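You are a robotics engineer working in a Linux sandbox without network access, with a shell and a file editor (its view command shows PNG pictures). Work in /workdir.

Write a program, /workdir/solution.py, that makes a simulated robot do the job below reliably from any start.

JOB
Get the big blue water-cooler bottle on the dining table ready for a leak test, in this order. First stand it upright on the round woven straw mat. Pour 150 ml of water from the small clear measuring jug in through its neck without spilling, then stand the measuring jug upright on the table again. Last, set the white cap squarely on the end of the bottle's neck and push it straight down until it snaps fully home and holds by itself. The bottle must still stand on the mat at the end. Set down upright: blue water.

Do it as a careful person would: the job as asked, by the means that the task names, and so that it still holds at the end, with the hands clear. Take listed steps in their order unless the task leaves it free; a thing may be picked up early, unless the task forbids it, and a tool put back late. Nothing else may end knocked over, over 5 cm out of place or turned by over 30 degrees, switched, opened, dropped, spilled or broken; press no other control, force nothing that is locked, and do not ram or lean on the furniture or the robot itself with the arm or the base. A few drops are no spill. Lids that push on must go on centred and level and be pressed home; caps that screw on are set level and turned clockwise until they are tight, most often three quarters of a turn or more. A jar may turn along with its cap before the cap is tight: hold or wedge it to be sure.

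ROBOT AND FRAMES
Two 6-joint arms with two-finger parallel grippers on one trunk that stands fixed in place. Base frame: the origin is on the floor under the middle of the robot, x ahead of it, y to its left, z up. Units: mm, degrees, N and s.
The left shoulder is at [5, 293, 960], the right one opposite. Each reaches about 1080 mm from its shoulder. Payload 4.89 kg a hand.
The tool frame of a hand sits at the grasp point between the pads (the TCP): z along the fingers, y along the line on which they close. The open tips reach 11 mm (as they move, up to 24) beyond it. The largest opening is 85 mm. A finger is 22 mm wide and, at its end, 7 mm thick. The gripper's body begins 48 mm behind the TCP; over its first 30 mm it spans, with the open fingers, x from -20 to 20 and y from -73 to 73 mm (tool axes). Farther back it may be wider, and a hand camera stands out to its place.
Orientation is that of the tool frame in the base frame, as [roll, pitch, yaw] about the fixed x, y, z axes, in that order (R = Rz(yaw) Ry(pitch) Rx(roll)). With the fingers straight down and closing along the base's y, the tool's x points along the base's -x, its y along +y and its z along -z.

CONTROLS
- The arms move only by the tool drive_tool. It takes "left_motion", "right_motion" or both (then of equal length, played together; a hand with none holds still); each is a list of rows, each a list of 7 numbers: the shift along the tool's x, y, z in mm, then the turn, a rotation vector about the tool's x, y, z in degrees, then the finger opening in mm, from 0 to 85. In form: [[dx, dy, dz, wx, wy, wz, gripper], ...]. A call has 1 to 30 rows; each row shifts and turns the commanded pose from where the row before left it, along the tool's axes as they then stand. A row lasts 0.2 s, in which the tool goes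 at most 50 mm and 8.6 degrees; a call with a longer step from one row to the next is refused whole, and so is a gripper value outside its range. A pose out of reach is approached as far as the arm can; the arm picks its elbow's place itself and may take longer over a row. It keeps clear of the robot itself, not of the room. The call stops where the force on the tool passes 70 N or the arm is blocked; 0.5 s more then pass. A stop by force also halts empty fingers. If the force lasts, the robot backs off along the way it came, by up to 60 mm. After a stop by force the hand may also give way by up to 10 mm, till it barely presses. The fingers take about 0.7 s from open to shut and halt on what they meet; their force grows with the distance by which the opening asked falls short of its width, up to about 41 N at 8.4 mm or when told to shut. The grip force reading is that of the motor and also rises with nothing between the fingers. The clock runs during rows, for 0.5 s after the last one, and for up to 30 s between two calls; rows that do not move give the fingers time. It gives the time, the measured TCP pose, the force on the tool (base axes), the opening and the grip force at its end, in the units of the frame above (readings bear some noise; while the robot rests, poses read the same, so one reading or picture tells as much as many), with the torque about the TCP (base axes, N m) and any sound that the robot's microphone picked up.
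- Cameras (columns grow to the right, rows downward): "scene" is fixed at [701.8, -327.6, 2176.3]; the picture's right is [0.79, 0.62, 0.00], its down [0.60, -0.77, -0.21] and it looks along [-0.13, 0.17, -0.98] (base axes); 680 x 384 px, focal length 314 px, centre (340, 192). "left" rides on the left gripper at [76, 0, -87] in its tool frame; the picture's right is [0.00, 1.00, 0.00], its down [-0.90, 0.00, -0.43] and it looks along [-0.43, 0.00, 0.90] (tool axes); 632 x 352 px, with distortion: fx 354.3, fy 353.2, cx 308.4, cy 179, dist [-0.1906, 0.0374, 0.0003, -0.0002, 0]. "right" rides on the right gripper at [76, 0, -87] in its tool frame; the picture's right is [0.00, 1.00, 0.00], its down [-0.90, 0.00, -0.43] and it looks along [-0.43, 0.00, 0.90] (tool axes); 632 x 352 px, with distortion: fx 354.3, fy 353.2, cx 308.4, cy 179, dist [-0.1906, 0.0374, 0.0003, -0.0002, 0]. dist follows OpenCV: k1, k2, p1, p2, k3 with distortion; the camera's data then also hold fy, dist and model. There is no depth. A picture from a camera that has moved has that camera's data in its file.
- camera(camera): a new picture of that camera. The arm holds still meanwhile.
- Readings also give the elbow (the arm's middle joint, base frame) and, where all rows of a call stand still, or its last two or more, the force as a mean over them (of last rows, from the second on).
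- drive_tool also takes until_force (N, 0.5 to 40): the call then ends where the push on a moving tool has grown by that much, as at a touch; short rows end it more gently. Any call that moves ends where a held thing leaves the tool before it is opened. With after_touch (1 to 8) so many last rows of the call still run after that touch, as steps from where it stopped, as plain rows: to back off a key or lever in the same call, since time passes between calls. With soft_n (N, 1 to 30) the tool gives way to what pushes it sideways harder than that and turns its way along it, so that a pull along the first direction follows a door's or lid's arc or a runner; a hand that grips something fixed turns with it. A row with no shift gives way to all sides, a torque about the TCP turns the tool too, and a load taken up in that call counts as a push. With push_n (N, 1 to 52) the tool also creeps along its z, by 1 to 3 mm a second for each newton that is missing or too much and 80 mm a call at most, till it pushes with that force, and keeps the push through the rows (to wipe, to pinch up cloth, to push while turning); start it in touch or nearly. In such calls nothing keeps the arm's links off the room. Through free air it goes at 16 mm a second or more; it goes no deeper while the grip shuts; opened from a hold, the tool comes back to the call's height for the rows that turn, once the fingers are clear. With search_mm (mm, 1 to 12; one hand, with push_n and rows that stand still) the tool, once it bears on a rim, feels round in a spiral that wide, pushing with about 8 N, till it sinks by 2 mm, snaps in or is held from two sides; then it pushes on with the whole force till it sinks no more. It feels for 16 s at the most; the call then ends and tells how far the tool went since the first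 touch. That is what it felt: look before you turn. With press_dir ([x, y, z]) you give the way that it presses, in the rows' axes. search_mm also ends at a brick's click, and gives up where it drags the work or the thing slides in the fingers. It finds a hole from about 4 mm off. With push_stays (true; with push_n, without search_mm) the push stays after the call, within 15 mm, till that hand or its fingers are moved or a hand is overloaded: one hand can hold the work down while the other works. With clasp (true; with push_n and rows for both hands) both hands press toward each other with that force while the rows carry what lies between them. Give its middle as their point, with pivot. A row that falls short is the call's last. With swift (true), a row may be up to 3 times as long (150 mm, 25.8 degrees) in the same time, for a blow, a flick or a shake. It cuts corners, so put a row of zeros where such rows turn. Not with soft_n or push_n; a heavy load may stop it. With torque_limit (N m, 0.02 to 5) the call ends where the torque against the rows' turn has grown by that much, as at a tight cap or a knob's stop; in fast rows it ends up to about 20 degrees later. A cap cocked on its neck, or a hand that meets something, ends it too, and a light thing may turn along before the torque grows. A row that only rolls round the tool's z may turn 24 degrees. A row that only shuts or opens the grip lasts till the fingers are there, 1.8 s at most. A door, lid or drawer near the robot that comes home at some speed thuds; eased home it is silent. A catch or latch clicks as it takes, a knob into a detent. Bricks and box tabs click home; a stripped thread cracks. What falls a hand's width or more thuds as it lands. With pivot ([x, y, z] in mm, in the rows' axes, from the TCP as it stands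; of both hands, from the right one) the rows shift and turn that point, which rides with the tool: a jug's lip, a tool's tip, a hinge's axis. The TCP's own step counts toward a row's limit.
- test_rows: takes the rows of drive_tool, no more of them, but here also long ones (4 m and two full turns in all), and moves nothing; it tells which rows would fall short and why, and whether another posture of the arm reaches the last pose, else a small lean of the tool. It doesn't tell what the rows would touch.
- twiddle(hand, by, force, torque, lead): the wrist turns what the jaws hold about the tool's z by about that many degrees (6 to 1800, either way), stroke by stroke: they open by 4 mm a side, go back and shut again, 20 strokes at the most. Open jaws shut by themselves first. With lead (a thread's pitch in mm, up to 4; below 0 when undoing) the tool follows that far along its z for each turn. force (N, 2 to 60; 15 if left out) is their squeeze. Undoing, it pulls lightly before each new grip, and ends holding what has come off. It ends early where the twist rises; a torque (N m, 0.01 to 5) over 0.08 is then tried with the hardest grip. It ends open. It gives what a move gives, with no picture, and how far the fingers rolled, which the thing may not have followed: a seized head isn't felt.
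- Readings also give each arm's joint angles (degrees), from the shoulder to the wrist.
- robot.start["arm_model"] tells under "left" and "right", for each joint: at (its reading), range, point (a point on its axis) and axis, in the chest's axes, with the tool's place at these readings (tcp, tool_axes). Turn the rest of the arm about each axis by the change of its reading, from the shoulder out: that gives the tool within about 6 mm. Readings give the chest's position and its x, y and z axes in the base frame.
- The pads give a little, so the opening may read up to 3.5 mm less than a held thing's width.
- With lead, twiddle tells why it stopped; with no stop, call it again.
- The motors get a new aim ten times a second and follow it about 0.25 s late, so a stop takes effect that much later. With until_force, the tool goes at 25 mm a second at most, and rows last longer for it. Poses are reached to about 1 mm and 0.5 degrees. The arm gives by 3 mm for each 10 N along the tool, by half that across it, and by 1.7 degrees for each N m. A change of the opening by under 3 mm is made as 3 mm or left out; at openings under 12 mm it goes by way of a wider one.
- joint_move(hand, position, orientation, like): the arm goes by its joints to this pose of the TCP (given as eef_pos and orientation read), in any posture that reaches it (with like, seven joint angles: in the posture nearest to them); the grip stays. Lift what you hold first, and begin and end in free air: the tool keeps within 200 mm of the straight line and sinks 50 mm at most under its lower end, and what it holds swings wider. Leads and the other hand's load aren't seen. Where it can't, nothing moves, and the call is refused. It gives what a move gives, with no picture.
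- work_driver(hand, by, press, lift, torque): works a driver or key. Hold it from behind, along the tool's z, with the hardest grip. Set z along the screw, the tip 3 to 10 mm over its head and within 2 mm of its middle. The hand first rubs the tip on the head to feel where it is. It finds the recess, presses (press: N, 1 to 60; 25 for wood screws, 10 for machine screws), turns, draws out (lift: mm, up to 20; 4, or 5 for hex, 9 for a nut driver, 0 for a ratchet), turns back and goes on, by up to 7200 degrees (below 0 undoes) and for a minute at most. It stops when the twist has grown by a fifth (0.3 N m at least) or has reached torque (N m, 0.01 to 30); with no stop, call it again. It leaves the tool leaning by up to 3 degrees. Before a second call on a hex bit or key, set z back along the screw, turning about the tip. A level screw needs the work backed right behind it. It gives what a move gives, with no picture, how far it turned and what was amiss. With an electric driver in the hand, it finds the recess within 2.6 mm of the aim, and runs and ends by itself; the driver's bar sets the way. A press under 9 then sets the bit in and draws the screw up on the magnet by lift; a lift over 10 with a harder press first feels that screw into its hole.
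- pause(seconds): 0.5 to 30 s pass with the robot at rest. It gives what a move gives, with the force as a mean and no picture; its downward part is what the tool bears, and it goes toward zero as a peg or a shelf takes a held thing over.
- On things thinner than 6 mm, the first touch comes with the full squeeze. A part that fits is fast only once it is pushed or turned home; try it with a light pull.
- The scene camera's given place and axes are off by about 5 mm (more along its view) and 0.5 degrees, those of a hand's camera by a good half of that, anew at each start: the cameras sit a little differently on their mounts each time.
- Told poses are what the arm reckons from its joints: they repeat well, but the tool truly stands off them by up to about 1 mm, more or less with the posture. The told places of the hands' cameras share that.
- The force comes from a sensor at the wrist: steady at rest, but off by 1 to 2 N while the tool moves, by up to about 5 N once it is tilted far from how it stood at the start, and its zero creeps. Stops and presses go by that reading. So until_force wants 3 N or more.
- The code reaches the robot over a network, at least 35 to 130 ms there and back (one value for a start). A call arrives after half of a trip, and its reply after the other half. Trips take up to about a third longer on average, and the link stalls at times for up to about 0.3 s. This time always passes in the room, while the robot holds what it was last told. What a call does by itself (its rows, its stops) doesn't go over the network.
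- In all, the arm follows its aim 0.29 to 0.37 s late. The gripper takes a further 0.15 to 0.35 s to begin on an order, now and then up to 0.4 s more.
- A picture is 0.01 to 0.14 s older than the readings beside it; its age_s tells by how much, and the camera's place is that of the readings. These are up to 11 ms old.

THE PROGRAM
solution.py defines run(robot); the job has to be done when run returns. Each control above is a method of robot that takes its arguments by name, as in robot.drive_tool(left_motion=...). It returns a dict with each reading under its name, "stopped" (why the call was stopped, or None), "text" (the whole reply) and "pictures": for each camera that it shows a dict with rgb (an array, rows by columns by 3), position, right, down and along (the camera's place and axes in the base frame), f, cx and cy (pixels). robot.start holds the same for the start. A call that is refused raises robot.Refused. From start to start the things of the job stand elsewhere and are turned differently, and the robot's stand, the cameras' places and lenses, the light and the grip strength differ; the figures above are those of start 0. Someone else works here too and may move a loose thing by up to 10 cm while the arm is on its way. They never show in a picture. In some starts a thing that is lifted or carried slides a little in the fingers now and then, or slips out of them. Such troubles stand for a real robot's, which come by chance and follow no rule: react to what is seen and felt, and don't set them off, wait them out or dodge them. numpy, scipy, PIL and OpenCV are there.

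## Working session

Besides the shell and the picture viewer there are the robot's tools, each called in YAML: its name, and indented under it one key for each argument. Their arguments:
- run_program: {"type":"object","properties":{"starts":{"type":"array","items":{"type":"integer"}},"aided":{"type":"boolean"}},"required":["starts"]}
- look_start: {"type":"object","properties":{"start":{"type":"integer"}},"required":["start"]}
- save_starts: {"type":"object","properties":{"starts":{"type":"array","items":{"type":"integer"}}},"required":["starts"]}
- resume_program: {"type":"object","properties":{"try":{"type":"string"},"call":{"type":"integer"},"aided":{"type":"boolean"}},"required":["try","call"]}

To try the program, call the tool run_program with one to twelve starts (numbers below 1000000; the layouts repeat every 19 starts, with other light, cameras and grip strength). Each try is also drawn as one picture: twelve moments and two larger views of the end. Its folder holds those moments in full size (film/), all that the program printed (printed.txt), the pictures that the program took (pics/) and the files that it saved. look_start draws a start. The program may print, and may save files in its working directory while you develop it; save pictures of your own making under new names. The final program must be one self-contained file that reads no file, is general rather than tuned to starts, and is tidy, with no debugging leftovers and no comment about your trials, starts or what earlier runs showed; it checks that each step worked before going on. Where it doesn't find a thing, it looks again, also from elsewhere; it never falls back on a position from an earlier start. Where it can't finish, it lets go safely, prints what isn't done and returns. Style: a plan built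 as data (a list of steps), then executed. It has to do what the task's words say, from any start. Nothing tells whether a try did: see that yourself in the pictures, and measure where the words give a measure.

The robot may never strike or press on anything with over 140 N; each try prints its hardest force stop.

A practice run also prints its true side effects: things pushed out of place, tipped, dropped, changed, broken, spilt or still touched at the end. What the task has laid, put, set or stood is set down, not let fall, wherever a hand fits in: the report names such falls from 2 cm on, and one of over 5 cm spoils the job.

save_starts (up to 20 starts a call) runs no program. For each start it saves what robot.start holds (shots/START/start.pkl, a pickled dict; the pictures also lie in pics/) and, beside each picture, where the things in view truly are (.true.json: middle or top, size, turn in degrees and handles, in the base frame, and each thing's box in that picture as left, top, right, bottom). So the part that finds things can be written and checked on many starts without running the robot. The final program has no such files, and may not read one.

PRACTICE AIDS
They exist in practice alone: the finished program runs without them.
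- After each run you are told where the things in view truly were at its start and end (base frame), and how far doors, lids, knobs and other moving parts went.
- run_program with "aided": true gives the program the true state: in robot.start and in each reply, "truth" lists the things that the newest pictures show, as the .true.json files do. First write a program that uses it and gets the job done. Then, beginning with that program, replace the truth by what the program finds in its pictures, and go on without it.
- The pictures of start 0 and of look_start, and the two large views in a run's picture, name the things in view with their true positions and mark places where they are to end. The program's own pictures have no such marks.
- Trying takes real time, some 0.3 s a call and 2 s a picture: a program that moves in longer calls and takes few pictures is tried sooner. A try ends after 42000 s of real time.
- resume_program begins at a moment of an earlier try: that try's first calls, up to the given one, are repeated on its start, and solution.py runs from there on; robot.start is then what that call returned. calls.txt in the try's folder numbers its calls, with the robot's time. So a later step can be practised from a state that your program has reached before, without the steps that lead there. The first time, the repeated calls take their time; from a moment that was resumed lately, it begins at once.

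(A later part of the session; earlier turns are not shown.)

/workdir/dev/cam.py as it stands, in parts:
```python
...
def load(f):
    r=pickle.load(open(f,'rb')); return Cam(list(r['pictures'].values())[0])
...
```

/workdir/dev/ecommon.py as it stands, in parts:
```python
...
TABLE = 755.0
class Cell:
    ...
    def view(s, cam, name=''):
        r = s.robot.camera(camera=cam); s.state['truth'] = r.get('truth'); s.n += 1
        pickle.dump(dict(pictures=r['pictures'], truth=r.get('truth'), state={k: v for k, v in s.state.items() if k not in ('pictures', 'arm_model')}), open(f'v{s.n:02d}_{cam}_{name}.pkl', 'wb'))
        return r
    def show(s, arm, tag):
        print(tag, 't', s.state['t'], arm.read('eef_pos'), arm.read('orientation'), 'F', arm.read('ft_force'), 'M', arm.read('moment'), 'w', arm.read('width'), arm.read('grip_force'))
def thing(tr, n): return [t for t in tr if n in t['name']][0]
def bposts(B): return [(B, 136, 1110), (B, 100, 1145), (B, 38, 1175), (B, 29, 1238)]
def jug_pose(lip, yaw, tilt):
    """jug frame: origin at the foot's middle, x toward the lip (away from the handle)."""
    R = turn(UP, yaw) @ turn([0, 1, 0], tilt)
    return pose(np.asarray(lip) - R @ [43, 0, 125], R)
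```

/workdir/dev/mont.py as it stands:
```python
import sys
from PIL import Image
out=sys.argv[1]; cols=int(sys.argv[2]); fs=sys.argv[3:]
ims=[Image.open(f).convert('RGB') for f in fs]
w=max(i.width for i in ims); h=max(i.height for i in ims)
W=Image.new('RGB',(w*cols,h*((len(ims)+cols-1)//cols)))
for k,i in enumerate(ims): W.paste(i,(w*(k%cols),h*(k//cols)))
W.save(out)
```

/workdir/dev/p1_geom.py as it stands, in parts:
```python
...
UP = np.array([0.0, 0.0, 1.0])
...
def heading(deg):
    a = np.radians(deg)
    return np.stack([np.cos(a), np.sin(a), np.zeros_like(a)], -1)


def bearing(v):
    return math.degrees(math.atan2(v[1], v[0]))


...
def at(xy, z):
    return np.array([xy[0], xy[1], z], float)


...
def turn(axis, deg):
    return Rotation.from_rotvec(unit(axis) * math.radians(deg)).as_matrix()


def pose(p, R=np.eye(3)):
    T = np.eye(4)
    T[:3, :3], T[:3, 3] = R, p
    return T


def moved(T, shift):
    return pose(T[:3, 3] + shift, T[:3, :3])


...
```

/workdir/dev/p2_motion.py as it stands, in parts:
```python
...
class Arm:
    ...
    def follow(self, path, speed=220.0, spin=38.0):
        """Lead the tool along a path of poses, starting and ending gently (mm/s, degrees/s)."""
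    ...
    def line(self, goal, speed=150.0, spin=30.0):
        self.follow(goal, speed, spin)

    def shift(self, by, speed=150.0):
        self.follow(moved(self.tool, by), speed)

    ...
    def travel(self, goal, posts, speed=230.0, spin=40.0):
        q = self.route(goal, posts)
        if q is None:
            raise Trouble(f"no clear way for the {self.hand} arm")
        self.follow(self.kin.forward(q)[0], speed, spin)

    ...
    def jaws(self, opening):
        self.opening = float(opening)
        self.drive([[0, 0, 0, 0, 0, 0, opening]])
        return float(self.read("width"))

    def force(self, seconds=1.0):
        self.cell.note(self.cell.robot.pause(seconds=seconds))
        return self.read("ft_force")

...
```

run_program:
  starts: [12]
  aided: true

```text
start 12: the program crashed; ended at 89 s after 51 calls; force stops 0; side effects: none; picture: runs/005_start12/film.png
truly, at the start (base frame, mm): five-gallon water jug middle [721.0, -367.0, 994.0], turned 85.0 degrees; woven place mat middle [551.0, 124.0, 757.0], turned 102.0 degrees; measuring jug middle [756.0, 503.0, 818.0], turned 133.0 degrees; dining table top [650.0, 50.0, 755.0], turned 90.0 degrees
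truly, at the end (base frame, mm): five-gallon water jug middle [721.0, -367.0, 994.0], turned 85.0 degrees; woven place mat middle [551.0, 124.0, 757.0], turned 102.0 degrees; measuring jug middle [754.0, 507.0, 818.0], turned 133.0 degrees; dining table top [650.0, 50.0, 755.0], turned 90.0 degrees; water jug cap middle [850.0, 200.0, 771.0], turned 90.0 degrees; white napkin middle [1048.0, 350.0, 756.0], its own corners [[1191.0, 180.0, 757.0], [1216.0, 482.0, 756.0], [913.0, 512.0, 758.0], [893.0, 214.0, 755.0]], 100% lying open
-3.4  0.8 -6. ] M [ 0.02 -0.21  0.28] w 10.8 34.9
E {'name': 'measuring jug', 'centre': [755.0, 505.0, 867.0], 'size': [133.0, 86.0, 125.0], 'yaw': 133.0, 'tilt': 0, 'foot_top_z': [804.0, 930.0], 'handles': [[715.0, 548.0, 877.0]]}
E {'name': 'measuring jug', 'centre': [755.0, 505.0, 867.0], 'size': [133.0, 86.0, 125.0], 'yaw': 133.0, 'tilt': 0, 'foot_top_z': [804.0, 930.0], 'handles': [[715.0, 548.0, 877.0]]}
{'name': 'measuring jug', 'centre': [755.0, 506.0, 818.0], 'size': [133.0, 86.0, 125.0], 'yaw': 133.0, 'tilt': 0, 'foot_top_z': [755.0, 880.0], 'handles': [[715.0, 549.0, 827.0]]}
B [[-43.  42. 110. 153.  25.  90.]] [[-50.  34. 112. 130.  26.  73.]]
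shut t 63.4 [717.4 547.5 827.8] [-179.5  -65.3  -47.5] F [-3.5  0.6 -0.8] M [-0.23 -0.44  0.28] w 10.3 34.6
lifted t 66.0 [716.8 547.5 877.1] [-179.9  -65.1  -47.1] F [-2.9  0.3 -5.1] M [ 0.15 -0.09  0.29] w 10.3 34.6
B {'name': 'measuring jug', 'centre': [755.0, 506.0, 867.0], 'size': [133.0, 86.0, 125.0], 'yaw': 133.0, 'tilt': 0, 'foot_top_z': [804.0, 930.0], 'handles': [[715.0, 549.0, 877.0]]}
B {'name': 'measuring jug', 'centre': [754.0, 506.0, 867.0], 'size': [133.0, 86.0, 125.0], 'yaw': 133.0, 'tilt': 0, 'foot_top_z': [804.0, 929.0], 'handles': [[715.0, 549.0, 877.0]]}
{'name': 'measuring jug', 'centre': [754.0, 507.0, 818.0], 'size': [133.0, 86.0, 125.0], 'yaw': 133.0, 'tilt': 0, 'foot_top_z': [755.0, 880.0], 'handles': [[715.0, 550.0, 827.0]]}
D [[ -13.   56.  112.  238.  119. -170.]] [[  -7.   51.  122.  241.  124. -168.]]
   stopped: stopped in row 7 (left hand): the arm was blocked; the commanded pose is now the measured one
    ['the left forearm leant on something, up to 20 N', 'stops so far: 1', 'stopped in row 7 (left hand): the arm was blocked; the commanded pose is now the measured one']
Traceback (most recent call last):
  File "solution.py", line 370, in run
    L.line(G, 80); c.view('left', name + '_at')
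    ~~~~~~^^^^^^^
  File "solution.py", line 274, in line
    self.follow(goal, speed, spin)
    ~~~~~~~~~~~^^^^^^^^^^^^^^^^^^^
  File "solution.py", line 269, in follow
    raise Trouble(f"the {self.hand} arm was stopped: {stopped}")
<run_path>.Trouble: the left arm was stopped: stopped in row 7 (left hand): the arm was blocked; the commanded pose is now the measured one
```

```bash
cd /workdir; cat runs/005_start12/printed.txt | sed "s/'name': 'measuring jug', //; s/'size': .133.0, 86.0, 125.0., //" | cut -c1-200 | head -48;  python3 dev/mont.py /tmp/a.png 3 $(ls runs/005_start12/pics/*.png | grep -v /000_ | awk 'NR%4!=3')
```

```text
A [[-20.  34.  89. 123.  90. 113.]] [[-20.  29.  84. 113.  90. 113.]]
shut t 9.6 [732.5 528.6 857.4] [179.9   0.  -47. ] F [ 0.5 -0.3  0.5] M [-0.02  0.    0.04] w 10.3 34.9
lifted t 12.3 [731.7 528.  906.3] [-180.     0.4  -47. ] F [-0.5 -0.3 -3.8] M [ 0.21  0.08 -0.01] w 10.3 34.9
A {'centre': [755.0, 502.0, 866.0], 'yaw': 133.0, 'tilt': 0, 'foot_top_z': [803.0, 929.0], 'handles': [[715.0, 545.0, 877.0]]}
A {'centre': [756.0, 502.0, 867.0], 'yaw': 133.0, 'tilt': 0, 'foot_top_z': [804.0, 930.0], 'handles': [[716.0, 545.0, 877.0]]}
{'centre': [756.0, 503.0, 818.0], 'yaw': 133.0, 'tilt': 0, 'foot_top_z': [755.0, 880.0], 'handles': [[716.0, 546.0, 827.0]]}
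C [[-38.  33. 107. 145.  45.  98.]] [[-43.  24. 108. 132.  45.  90.]]
shut t 28.2 [718.7 542.5 856.8] [-179.9  -45.   -47.1] F [-1.2  0.5 -0.3] M [-0.01 -0.19  0.2 ] w 10.8 34.7
lifted t 30.9 [718.6 542.6 906.7] [180.  -44.9 -47. ] F [-2.4  0.6 -4.8] M [ 0.16 -0.12  0.15] w 10.3 34.3
C {'centre': [755.0, 503.0, 867.0], 'yaw': 133.0, 'tilt': 0, 'foot_top_z': [805.0, 930.0], 'handles': [[715.0, 546.0, 878.0]]}
C {'centre': [754.0, 503.0, 866.0], 'yaw': 133.0, 'tilt': 2, 'foot_top_z': [802.0, 931.0], 'handles': [[715.0, 546.0, 878.0]]}
{'centre': [755.0, 506.0, 818.0], 'yaw': 133.0, 'tilt': 0, 'foot_top_z': [755.0, 880.0], 'handles': [[714.0, 548.0, 827.0]]}
E [[-42.  38. 110. 150.  25.  92.]] [[-50.  30. 111. 127.  26.  75.]]
shut t 45.9 [720.6 542.7 861.3] [-179.1  -65.2  -47.8] F [-3.   0.8 -0.7] M [-0.19 -0.42  0.42] w 10.8 34.6
lifted t 48.7 [720.9 542.  910.2] [179.7 -65.1 -46.8] F [-3.4  0.8 -6. ] M [ 0.02 -0.21  0.28] w 10.8 34.9
E {'centre': [755.0, 505.0, 867.0], 'yaw': 133.0, 'tilt': 0, 'foot_top_z': [804.0, 930.0], 'handles': [[715.0, 548.0, 877.0]]}
E {'centre': [755.0, 505.0, 867.0], 'yaw': 133.0, 'tilt': 0, 'foot_top_z': [804.0, 930.0], 'handles': [[715.0, 548.0, 877.0]]}
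{'centre': [755.0, 506.0, 818.0], 'yaw': 133.0, 'tilt': 0, 'foot_top_z': [755.0, 880.0], 'handles': [[715.0, 549.0, 827.0]]}
B [[-43.  42. 110. 153.  25.  90.]] [[-50.  34. 112. 130.  26.  73.]]
shut t 63.4 [717.4 547.5 827.8] [-179.5  -65.3  -47.5] F [-3.5  0.6 -0.8] M [-0.23 -0.44  0.28] w 10.3 34.6
lifted t 66.0 [716.8 547.5 877.1] [-179.9  -65.1  -47.1] F [-2.9  0.3 -5.1] M [ 0.15 -0.09  0.29] w 10.3 34.6
B {'centre': [755.0, 506.0, 867.0], 'yaw': 133.0, 'tilt': 0, 'foot_top_z': [804.0, 930.0], 'handles': [[715.0, 549.0, 877.0]]}
B {'centre': [754.0, 506.0, 867.0], 'yaw': 133.0, 'tilt': 0, 'foot_top_z': [804.0, 929.0], 'handles': [[715.0, 549.0, 877.0]]}
{'centre': [754.0, 507.0, 818.0], 'yaw': 133.0, 'tilt': 0, 'foot_top_z': [755.0, 880.0], 'handles': [[715.0, 550.0, 827.0]]}
D [[ -13.   56.  112.  238.  119. -170.]] [[  -7.   51.  122.  241.  124. -168.]]
   stopped: stopped in row 7 (left hand): the arm was blocked; the commanded pose is now the measured one
    ['the left forearm leant on something, up to 20 N', 'stops so far: 1', 'stopped in row 7 (left hand): the arm was blocked; the commanded pose is now the measured one']
Traceback (most recent call last):
  File "solution.py", line 370, in run
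    L.line(G, 80); c.view('left', name + '_at')
    ~~~~~~^^^^^^^
  File "solution.py", line 274, in line
    self.follow(goal, speed, spin)
    ~~~~~~~~~~~^^^^^^^^^^^^^^^^^^^
  File "solution.py", line 269, in follow
    raise Trouble(f"the {self.hand} arm was stopped: {stopped}")
<run_path>.Trouble: the left arm was stopped: stopped in row 7 (left hand): the arm was blocked; the commanded pose is now the measured one
```

```bash
cd /workdir; sed -n 18,28p runs/003_start0/calls.txt; cat > dev/e4.py <<'EOF'
def run(robot):
    c = Cell(robot); L, R = c.left, c.right
    B = np.array([591., 107, 0]); jy = 59; J = np.array([739., 501, 0]) - 23.5 * heading(jy)
    posts = bposts(B); jposts = [(J, 90, 880)]
    py = bearing(L.kin.base - B)
    Jp = pose(at(J, TABLE), turn(UP, jy + 180))
    grip = pose([-59, 0, 102], np.diag([1., -1, -1]))
    G = Jp @ grip
    L.opening = 36
    L.travel(moved(G, UP * 70), posts + jposts); c.view('left', 'jug_pre')
    L.line(G, 80); c.view('left', 'jug_at')
    L.jaws(0); c.show(L, 'shut')
    L.shift(UP * 20, 40); L.force(3); c.show(L, 'lifted')
    c.view('left', 'jug_held')
    side = heading(py - 90)
    L.shift(UP * 120)
    L.travel(jug_pose(at(B, 1050) + side * 300, py, 0) @ grip, posts, 120, 25)
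    L.line(jug_pose(at(B, 1300) + side * 230, py, 35) @ grip, 100, 15)
    L.line(jug_pose(at(B, 1285), py, 45) @ grip, 80, 15); L.force(2); c.show(L, 'over')
    c.view('right', 'pour45'); print(thing(c.state['truth'], 'measuring')); c.view('left', 'pour45')
    def P(t):
        h = 1237 + 8 + 27 / math.tan(math.radians(min(t, 90)))
        return jug_pose(at(B, h) - heading(py) * 6, py, t) @ grip
    L.follow([P(t) for t in np.arange(46, 61)], 60, 8)
    for t in (60, 64, 67, 70, 73, 76, 79, 82, 85, 88, 92):
        L.line(P(t), 30, 2.0); c.view('right', f'pour{t}a'); L.force(3); c.show(L, f'tilt {t}'); print('   ', c.state['left_mean force'], thing(c.state['truth'], 'measuring'))
        if t in (64, 70, 76, 82, 92): c.view('right', f'pour{t}b')
    c.view('left', 'pour92')
    L.follow([P(t) for t in np.arange(91, 44, -1)], 60, 20); L.line(jug_pose(at(B, 1285), py, 45) @ grip, 80, 15); L.force(3); c.show(L, 'over')
    L.line(jug_pose(at(B, 1300) + side * 230, py, 35) @ grip, 150, 25)
    L.line(jug_pose(at(B, 1050) + side * 300, py, 0) @ grip, 150, 25)
    L.travel(moved(G, UP * 100), posts); L.line(moved(G, UP * 20)); L.force(3); c.show(L, 'lifted'); c.view('left', 'jug_held')
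    L.line(G, 30); L.jaws(36); L.force(3); c.show(L, 'open'); L.shift(UP * 80); print(c.view('left', 'end')['truth'])
EOF
cat dev/p1_geom.py dev/p2_motion.py dev/ecommon.py dev/e4.py > solution.py
```

```text
18 41.8 s pause
19 42.0 s camera
20 44.4 s drive_tool
21 44.5 s camera
22 50.8 s drive_tool
23 57.0 s drive_tool
24 57.0 s camera
25 60.7 s drive_tool
26 60.8 s camera
27 64.2 s drive_tool
28 64.3 s camera
```

resume_program:
  try: "runs/003_start0"
  call: 23
  aided: true

```text
start 0: the program ran to its end; ended at 208 s after 69 calls; force stops 0; side effects: spilled 28 ml or g; something was spilt; picture: runs/006_start0/film.png
truly, at the start (base frame, mm): five-gallon water jug middle [666.0, -368.0, 994.0], turned -11.0 degrees; woven place mat middle [595.0, 107.0, 757.0], turned -166.0 degrees; measuring jug middle [739.0, 501.0, 818.0], turned 59.0 degrees; dining table top [650.0, 50.0, 755.0], turned 90.0 degrees
truly, at the end (base frame, mm): five-gallon water jug middle [591.0, 107.0, 998.0], turned 33.0 degrees; woven place mat middle [595.0, 107.0, 757.0], turned -166.0 degrees; measuring jug middle [740.0, 503.0, 818.0], turned 59.0 degrees; water jug cap middle [850.0, 200.0, 771.0], turned 90.0 degrees; white napkin middle [1048.0, 350.0, 756.0], its own corners [[1191.0, 180.0, 757.0], [1216.0, 482.0, 756.0], [913.0, 512.0, 758.0], [893.0, 214.0, 755.0]], 100% lying open
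 'measuring jug', 'centre': [656.0, 68.0, 1305.0], 'size': [133.0, 86.0, 125.0], 'yaw': -30.0, 'tilt': 80, 'foot_top_z': [1228.0, 1381.0], 'handles': [[656.0, 68.0, 1364.0]]}
tilt 85 t 156.9 [ 623.5   87.9 1347.1] [177.   85.1 146.6] F [-1.9 -6.  -3.4] M [0.11 0.12 0.95] w 10.4 40.8
    [-1.93, -6.06, -3.44] {'name': 'measuring jug', 'centre': [654.0, 70.0, 1307.0], 'size': [133.0, 86.0, 125.0], 'yaw': -33.0, 'tilt': 83, 'foot_top_z': [1233.0, 1381.0], 'handles': [[651.0, 71.0, 1366.0]]}
tilt 88 t 163.8 [ 619.1   90.7 1347.3] [-179.8   87.9  149.7] F [-1.9 -6.  -3. ] M [0.08 0.12 0.93] w 10.4 40.8
    [-1.9, -5.81, -2.98] {'name': 'measuring jug', 'centre': [651.0, 72.0, 1309.0], 'size': [133.0, 86.0, 125.0], 'yaw': -31.0, 'tilt': 86, 'foot_top_z': [1238.0, 1380.0], 'handles': [[646.0, 74.0, 1368.0]]}
tilt 92 t 171.3 [ 612.9   94.1 1347.6] [  0.2  87.8 -30.2] F [-2.8 -5.4 -3.2] M [0.   0.14 0.93] w 10.4 40.6
    [-2.61, -5.74, -3.22] {'name': 'measuring jug', 'centre': [645.0, 75.0, 1310.0], 'size': [133.0, 86.0, 125.0], 'yaw': -32.0, 'tilt': 87, 'foot_top_z': [1240.0, 1379.0], 'handles': [[639.0, 78.0, 1369.0]]}
over t 181.0 [ 668.5   62.1 1340.7] [-179.9   44.7  149.4] F [-0.7 -2.4 -3.5] M [ 0.19 -0.11  0.26] w 10.4 40.5
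lifted t 198.0 [757.3 531.7 877.4] [-1.797e+02  1.000e-01 -1.207e+02] F [-0.5 -1.2 -1.5] M [ 0.27 -0.12 -0.01] w 10.4 40.4
open t 205.9 [757.4 532.2 859.8] [ 179.9   -0.5 -121.1] F [ 0.4 -0.4  0.7] M [0.05 0.06 0.  ] w 36.4 0.0
[{'name': 'five-gallon water jug', 'centre': [591.0, 107.0, 998.0], 'size': [270.0, 257.0, 478.0], 'yaw': 33.0, 'tilt': 0, 'foot_top_z': [759.0, 1237.0]}, {'name': 'woven place mat', 'centre': [595.0, 107.0, 757.0], 'size': [280.0, 280.0, 4.0], 'yaw': -166.0, 'tilt': 0, 'foot_top_z': [755.0, 759.0]}, {'name': 'measuring jug', 'centre': [740.0, 503.0, 818.0], 'size': [133.0, 86.0, 125.0], 'yaw': 59.0, 'tilt': 0, 'foot_top_z': [755.0, 880.0], 'handles': [[770.0, 553.0, 827.0]]}, {'name': 'dining table', 'top': [650.0, 50.0, 755.0], 'size': [1240.0, 380.0], 'yaw': 90.0}, {'name': 'water jug cap', 'centre': [850.0, 200.0, 771.0], 'size': [62.0, 62.0, 32.0], 'yaw': 90.0, 'tilt': 0, 'foot_top_z': [755.0, 787.0]}, {'name': 'white napkin', 'centre': [1048.0, 350.0, 756.0], 'corners': [[893.0, 214.0, 755.0], [1191.0, 180.0, 757.0], [1216.0, 482.0, 756.0], [913.0, 512.0, 758.0]], 'top_z': 762.0, 'own_corners': [[1191.0, 180.0, 757.0], [1216.0, 482.0, 756.0], [913.0, 512.0, 758.0], [893.0, 214.0, 755.0]], 'lies_open': 1.0}]
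```

```bash
cd /workdir; d=$(ls -d runs/* | tail -1); echo $d; cat $d/printed.txt | sed "s/'name': 'measuring jug', //; s/'size': .133.0, 86.0, 125.0., //" | cut -c1-200 | head -48; ls $d
```

```text
runs/006_start0
shut t 65.3 [757.7 531.7 856.8] [-179.8   -0.2 -121.3] F [0.7 0.  1. ] M [ 0.15 -0.09  0.05] w 10.4 41.3
lifted t 71.1 [757.8 531.9 877.3] [-179.8    0.2 -121.3] F [-0.3 -0.5 -4.8] M [ 0.27 -0.18 -0.02] w 10.4 40.5
over t 91.3 [ 667.3   63.  1342.2] [179.8  44.9 149.2] F [-1.2 -2.1 -5. ] M [ 0.21 -0.05  0.29] w 10.4 40.4
{'centre': [670.0, 61.0, 1290.0], 'yaw': -31.0, 'tilt': 45, 'foot_top_z': [1198.0, 1381.0], 'handles': [[700.0, 44.0, 1338.0]]}
tilt 60 t 100.8 [ 657.8   67.9 1337. ] [-179.8   60.   149.3] F [-1.5 -3.5 -5.2] M [ 0.27 -0.01  0.53] w 10.4 40.8
    [-1.57, -3.62, -5.48] {'centre': [672.0, 59.0, 1287.0], 'yaw': -31.0, 'tilt': 60, 'foot_top_z': [1199.0, 1376.0], 'handles': [[690.0, 49.0, 1343.0]]}
tilt 64 t 108.3 [ 652.6   71.  1340.5] [-180.    64.   149.6] F [-1.3 -4.2 -5.8] M [ 0.25 -0.05  0.62] w 10.4 41.2
    [-1.42, -4.08, -5.41] {'centre': [670.0, 60.0, 1292.0], 'yaw': -31.0, 'tilt': 64, 'foot_top_z': [1205.0, 1379.0], 'handles': [[684.0, 52.0, 1349.0]]}
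tilt 67 t 115.2 [ 648.7   72.8 1341.2] [-179.9   66.9  149.8] F [-2.2 -3.8 -5.4] M [ 0.2  -0.04  0.64] w 10.4 40.5
    [-2.2, -3.79, -5.25] {'centre': [668.0, 61.0, 1294.0], 'yaw': -30.0, 'tilt': 67, 'foot_top_z': [1208.0, 1380.0], 'handles': [[680.0, 54.0, 1352.0]]}
tilt 70 t 122.1 [ 645.    75.1 1343.3] [-179.9   69.8  149.7] F [-1.1 -4.4 -5.4] M [0.22 0.01 0.64] w 10.4 41.0
    [-1.34, -4.16, -5.47] {'centre': [665.0, 63.0, 1296.0], 'yaw': -30.0, 'tilt': 68, 'foot_top_z': [1210.0, 1381.0], 'handles': [[676.0, 56.0, 1353.0]]}
tilt 73 t 129.2 [ 640.6   77.4 1343.7] [-179.9   73.3  149.3] F [-1.7 -4.1 -5.7] M [ 0.12 -0.09  0.65] w 10.4 40.5
    [-1.88, -4.0, -5.6] {'centre': [663.0, 64.0, 1297.0], 'yaw': -31.0, 'tilt': 71, 'foot_top_z': [1214.0, 1380.0], 'handles': [[671.0, 59.0, 1356.0]]}
tilt 76 t 136.0 [ 636.3   81.1 1345.4] [-179.8   75.8  149.7] F [-1.9 -4.5 -4. ] M [0.23 0.09 0.74] w 10.4 40.8
    [-2.04, -4.72, -4.18] {'centre': [660.0, 66.0, 1300.0], 'yaw': -31.0, 'tilt': 74, 'foot_top_z': [1219.0, 1382.0], 'handles': [[666.0, 63.0, 1359.0]]}
tilt 79 t 143.1 [ 632.4   81.7 1346.2] [-179.3   79.   150.1] F [-2.2 -4.8 -3.7] M [0.18 0.09 0.79] w 10.4 40.6
    [-2.13, -4.68, -3.64] {'centre': [659.0, 66.0, 1303.0], 'yaw': -30.0, 'tilt': 77, 'foot_top_z': [1224.0, 1382.0], 'handles': [[662.0, 64.0, 1362.0]]}
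tilt 82 t 150.0 [ 627.6   85.5 1346.9] [-178.4   81.9  151.1] F [-2.2 -5.4 -3.1] M [0.18 0.17 0.88] w 10.4 40.8
    [-2.15, -5.63, -3.31] {'centre': [656.0, 68.0, 1305.0], 'yaw': -30.0, 'tilt': 80, 'foot_top_z': [1228.0, 1381.0], 'handles': [[656.0, 68.0, 1364.0]]}
tilt 85 t 156.9 [ 623.5   87.9 1347.1] [177.   85.1 146.6] F [-1.9 -6.  -3.4] M [0.11 0.12 0.95] w 10.4 40.8
    [-1.93, -6.06, -3.44] {'centre': [654.0, 70.0, 1307.0], 'yaw': -33.0, 'tilt': 83, 'foot_top_z': [1233.0, 1381.0], 'handles': [[651.0, 71.0, 1366.0]]}
tilt 88 t 163.8 [ 619.1   90.7 1347.3] [-179.8   87.9  149.7] F [-1.9 -6.  -3. ] M [0.08 0.12 0.93] w 10.4 40.8
    [-1.9, -5.81, -2.98] {'centre': [651.0, 72.0, 1309.0], 'yaw': -31.0, 'tilt': 86, 'foot_top_z': [1238.0, 1380.0], 'handles': [[646.0, 74.0, 1368.0]]}
tilt 92 t 171.3 [ 612.9   94.1 1347.6] [  0.2  87.8 -30.2] F [-2.8 -5.4 -3.2] M [0.   0.14 0.93] w 10.4 40.6
    [-2.61, -5.74, -3.22] {'centre': [645.0, 75.0, 1310.0], 'yaw': -32.0, 'tilt': 87, 'foot_top_z': [1240.0, 1379.0], 'handles': [[639.0, 78.0, 1369.0]]}
over t 181.0 [ 668.5   62.1 1340.7] [-179.9   44.7  149.4] F [-0.7 -2.4 -3.5] M [ 0.19 -0.11  0.26] w 10.4 40.5
lifted t 198.0 [757.3 531.7 877.4] [-1.797e+02  1.000e-01 -1.207e+02] F [-0.5 -1.2 -1.5] M [ 0.27 -0.12 -0.01] w 10.4 40.4
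open t 205.9 [757.4 532.2 859.8] [ 179.9   -0.5 -121.1] F [ 0.4 -0.4  0.7] M [0.05 0.06 0.  ] w 36.4 0.0
[{'name': 'five-gallon water jug', 'centre': [591.0, 107.0, 998.0], 'size': [270.0, 257.0, 478.0], 'yaw': 33.0, 'tilt': 0, 'foot_top_z': [759.0, 1237.0]}, {'name': 'woven place mat', 'centre': [595.0,
calls.txt
film
film.png
pics
printed.txt
solution.py
v01_left_jug_pre.pkl
v02_left_jug_at.pkl
v03_left_jug_held.pkl
v04_right_pour45.pkl
v05_left_pour45.pkl
v06_right_pour60a.pkl
v07_right_pour64a.pkl
v08_right_pour64b.pkl
v09_right_pour67a.pkl
v10_right_pour70a.pkl
v11_right_pour70b.pkl
v12_right_pour73a.pkl
v13_right_pour76a.pkl
v14_right_pour76b.pkl
v15_right_pour79a.pkl
v16_right_pour82a.pkl
v17_right_pour82b.pkl
v18_right_pour85a.pkl
v19_right_pour88a.pkl
v20_right_pour92a.pkl
v21_right_pour92b.pkl
v22_left_pour92.pkl
v23_left_jug_held.pkl
v24_left_end.pkl
```

```bash
cd /workdir; ls -la --time-style=full-iso runs/006_start0 | awk '{print $6,$7,$9}' | head -40; ls -la --time-style=full-iso runs | awk '{print $6,$7,$9}'; cat > dev/mpk.py <<'EOF'
import sys,pickle
import numpy as np, cv2
from PIL import Image
out=sys.argv[1]; cols=int(sys.argv[2]); box=eval(sys.argv[3]); S=float(sys.argv[4]); fs=sys.argv[5:]
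ims=[]
for f in fs:
    a=list(pickle.load(open(f,'rb'))['pictures'].values())[0]['rgb']
    if box: a=a[box[1]:box[3],box[0]:box[2]]
    a=cv2.resize(a,None,fx=S,fy=S,interpolation=cv2.INTER_CUBIC)
    cv2.putText(a,f.split('/')[-1][:-4],(4,14),0,0.45,(0,255,0),1); ims.append(Image.fromarray(a))
w=max(i.width for i in ims); h=max(i.height for i in ims)
W=Image.new('RGB',(w*cols,h*((len(ims)+cols-1)//cols)))
for k,i in enumerate(ims): W.paste(i,(w*(k%cols),h*(k//cols)))
W.save(out)
EOF
python3 dev/mpk.py /tmp/a.png 4 "(250,40,540,290)" 1.6 runs/006_start0/v{04,06,08,09,11,12,13,14,15,17,19,21}*.pkl
```

```text
  
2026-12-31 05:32:12.881459834 .
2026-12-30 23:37:57.644563324 ..
1970-01-01 00:00:00.000000000 calls.txt
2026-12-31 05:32:12.865459834 film
1970-01-01 00:00:00.000000000 film.png
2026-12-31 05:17:33.068317201 pics
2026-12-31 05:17:33.078148279 printed.txt
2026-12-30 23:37:57.651931478 solution.py
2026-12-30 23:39:38.049390238 v01_left_jug_pre.pkl
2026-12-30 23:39:42.696517772 v02_left_jug_at.pkl
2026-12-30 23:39:56.531632948 v03_left_jug_held.pkl
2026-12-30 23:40:33.366329004 v04_right_pour45.pkl
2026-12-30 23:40:34.152435286 v05_left_pour45.pkl
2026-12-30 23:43:28.826867223 v06_right_pour60a.pkl
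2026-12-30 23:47:15.337938006 v07_right_pour64a.pkl
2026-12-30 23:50:46.025842882 v08_right_pour64b.pkl
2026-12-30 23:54:24.916407954 v09_right_pour67a.pkl
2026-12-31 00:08:32.062265570 v10_right_pour70a.pkl
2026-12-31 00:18:46.224993073 v11_right_pour70b.pkl
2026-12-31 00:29:50.279736782 v12_right_pour73a.pkl
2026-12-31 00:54:33.490213806 v13_right_pour76a.pkl
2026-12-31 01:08:20.506262623 v14_right_pour76b.pkl
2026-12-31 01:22:34.736761976 v15_right_pour79a.pkl
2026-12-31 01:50:25.622724756 v16_right_pour82a.pkl
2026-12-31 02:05:04.749933146 v17_right_pour82b.pkl
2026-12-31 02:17:20.018597191 v18_right_pour85a.pkl
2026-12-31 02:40:37.593331804 v19_right_pour88a.pkl
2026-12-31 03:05:14.518766162 v20_right_pour92a.pkl
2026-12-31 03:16:54.829470433 v21_right_pour92b.pkl
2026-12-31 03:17:19.572295991 v22_left_pour92.pkl
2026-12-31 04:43:44.728721011 v23_left_jug_held.pkl
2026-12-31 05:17:33.078148279 v24_left_end.pkl
  
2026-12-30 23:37:57.644563324 .
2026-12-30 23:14:12.624503219 ..
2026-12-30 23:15:15.652505877 002_start0
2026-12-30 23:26:33.176534454 003_start0
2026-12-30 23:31:27.728546878 004_start0
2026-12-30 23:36:44.688560247 005_start12
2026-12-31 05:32:12.881459834 006_start0
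```

View /tmp/a.png

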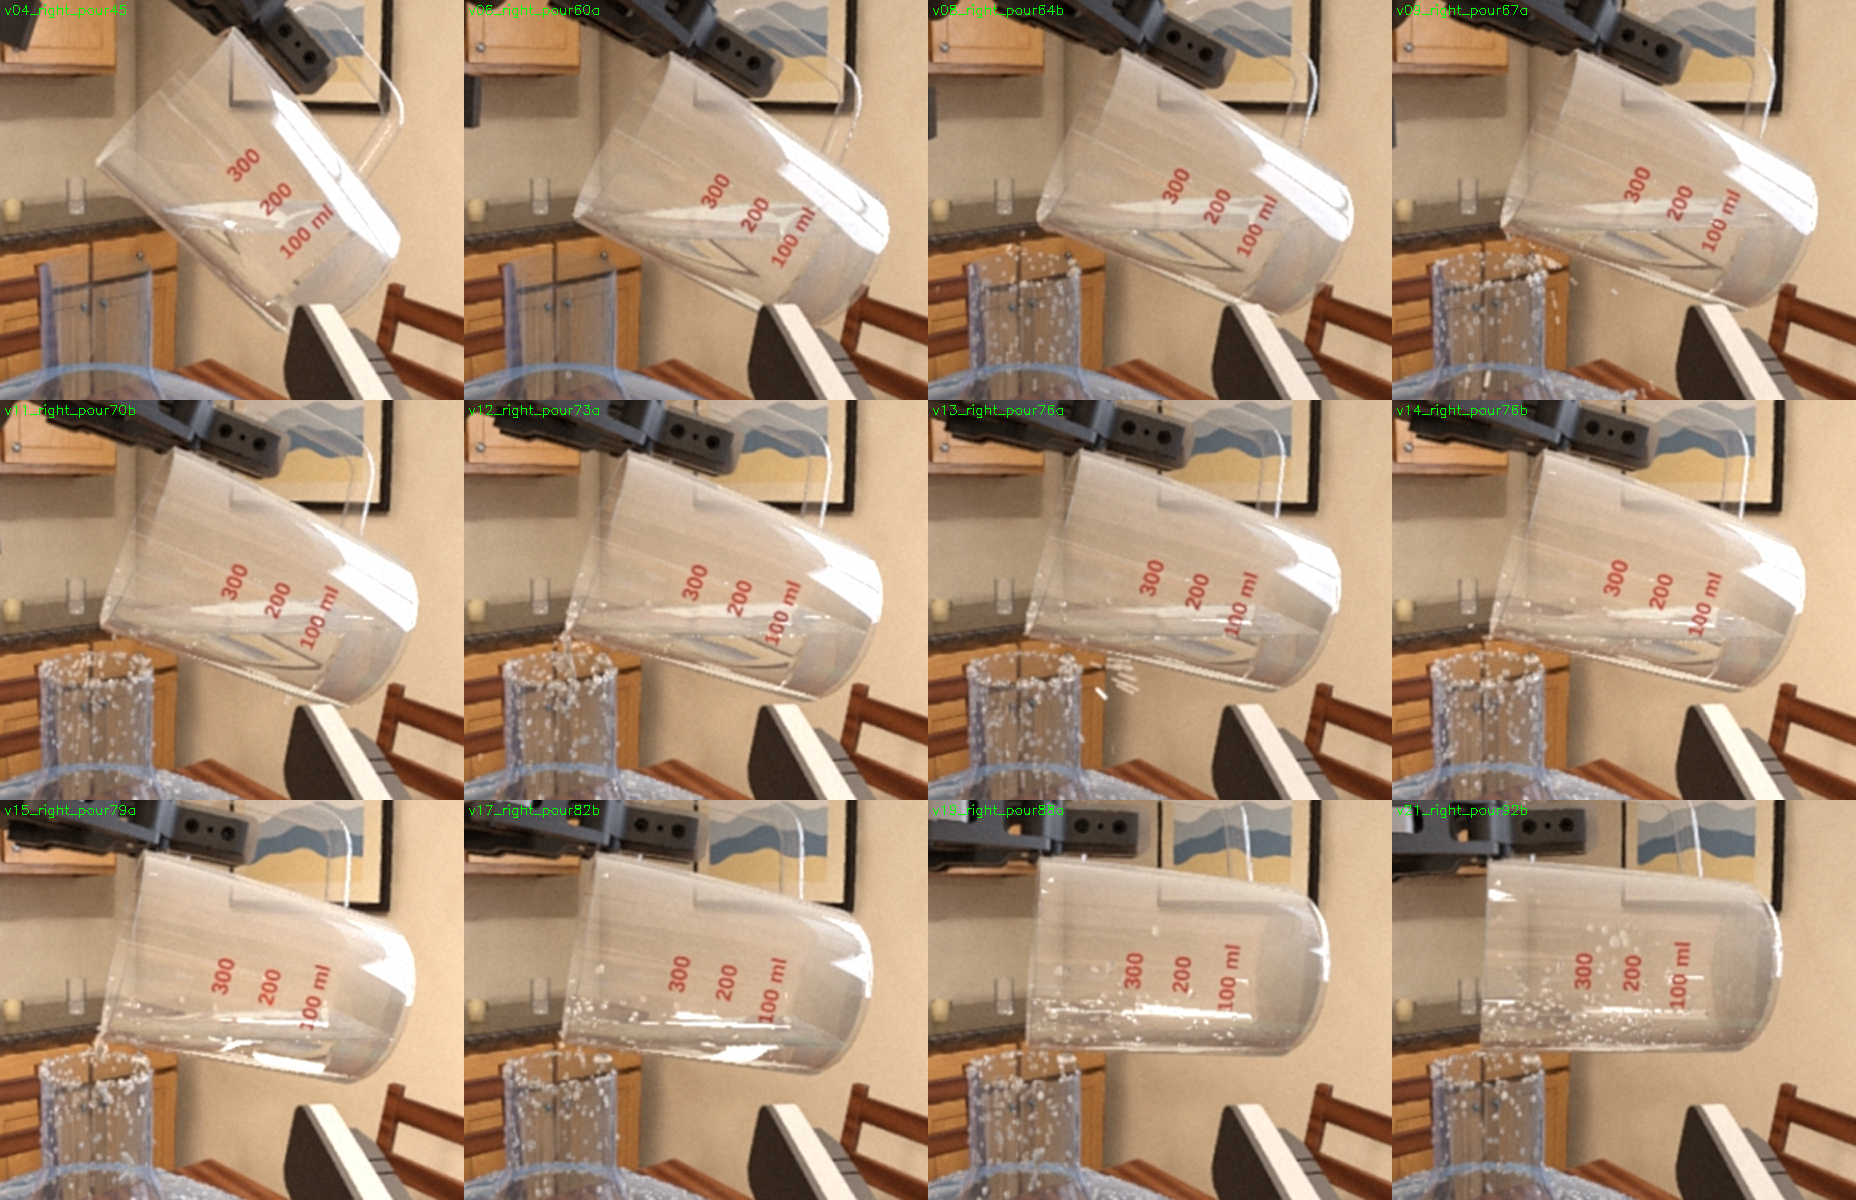

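```bash
cd /workdir; python3 dev/mpk.py /tmp/a.png 2 "(270,50,520,260)" 3.7 runs/006_start0/v{04,06,11,14}*.pkl;  python3 dev/mpk.py /tmp/b.png 3 "None" 1 runs/006_start0/v{01,02,03,05,22,23,24,21}*.pkl
```

```text
(no output)
```

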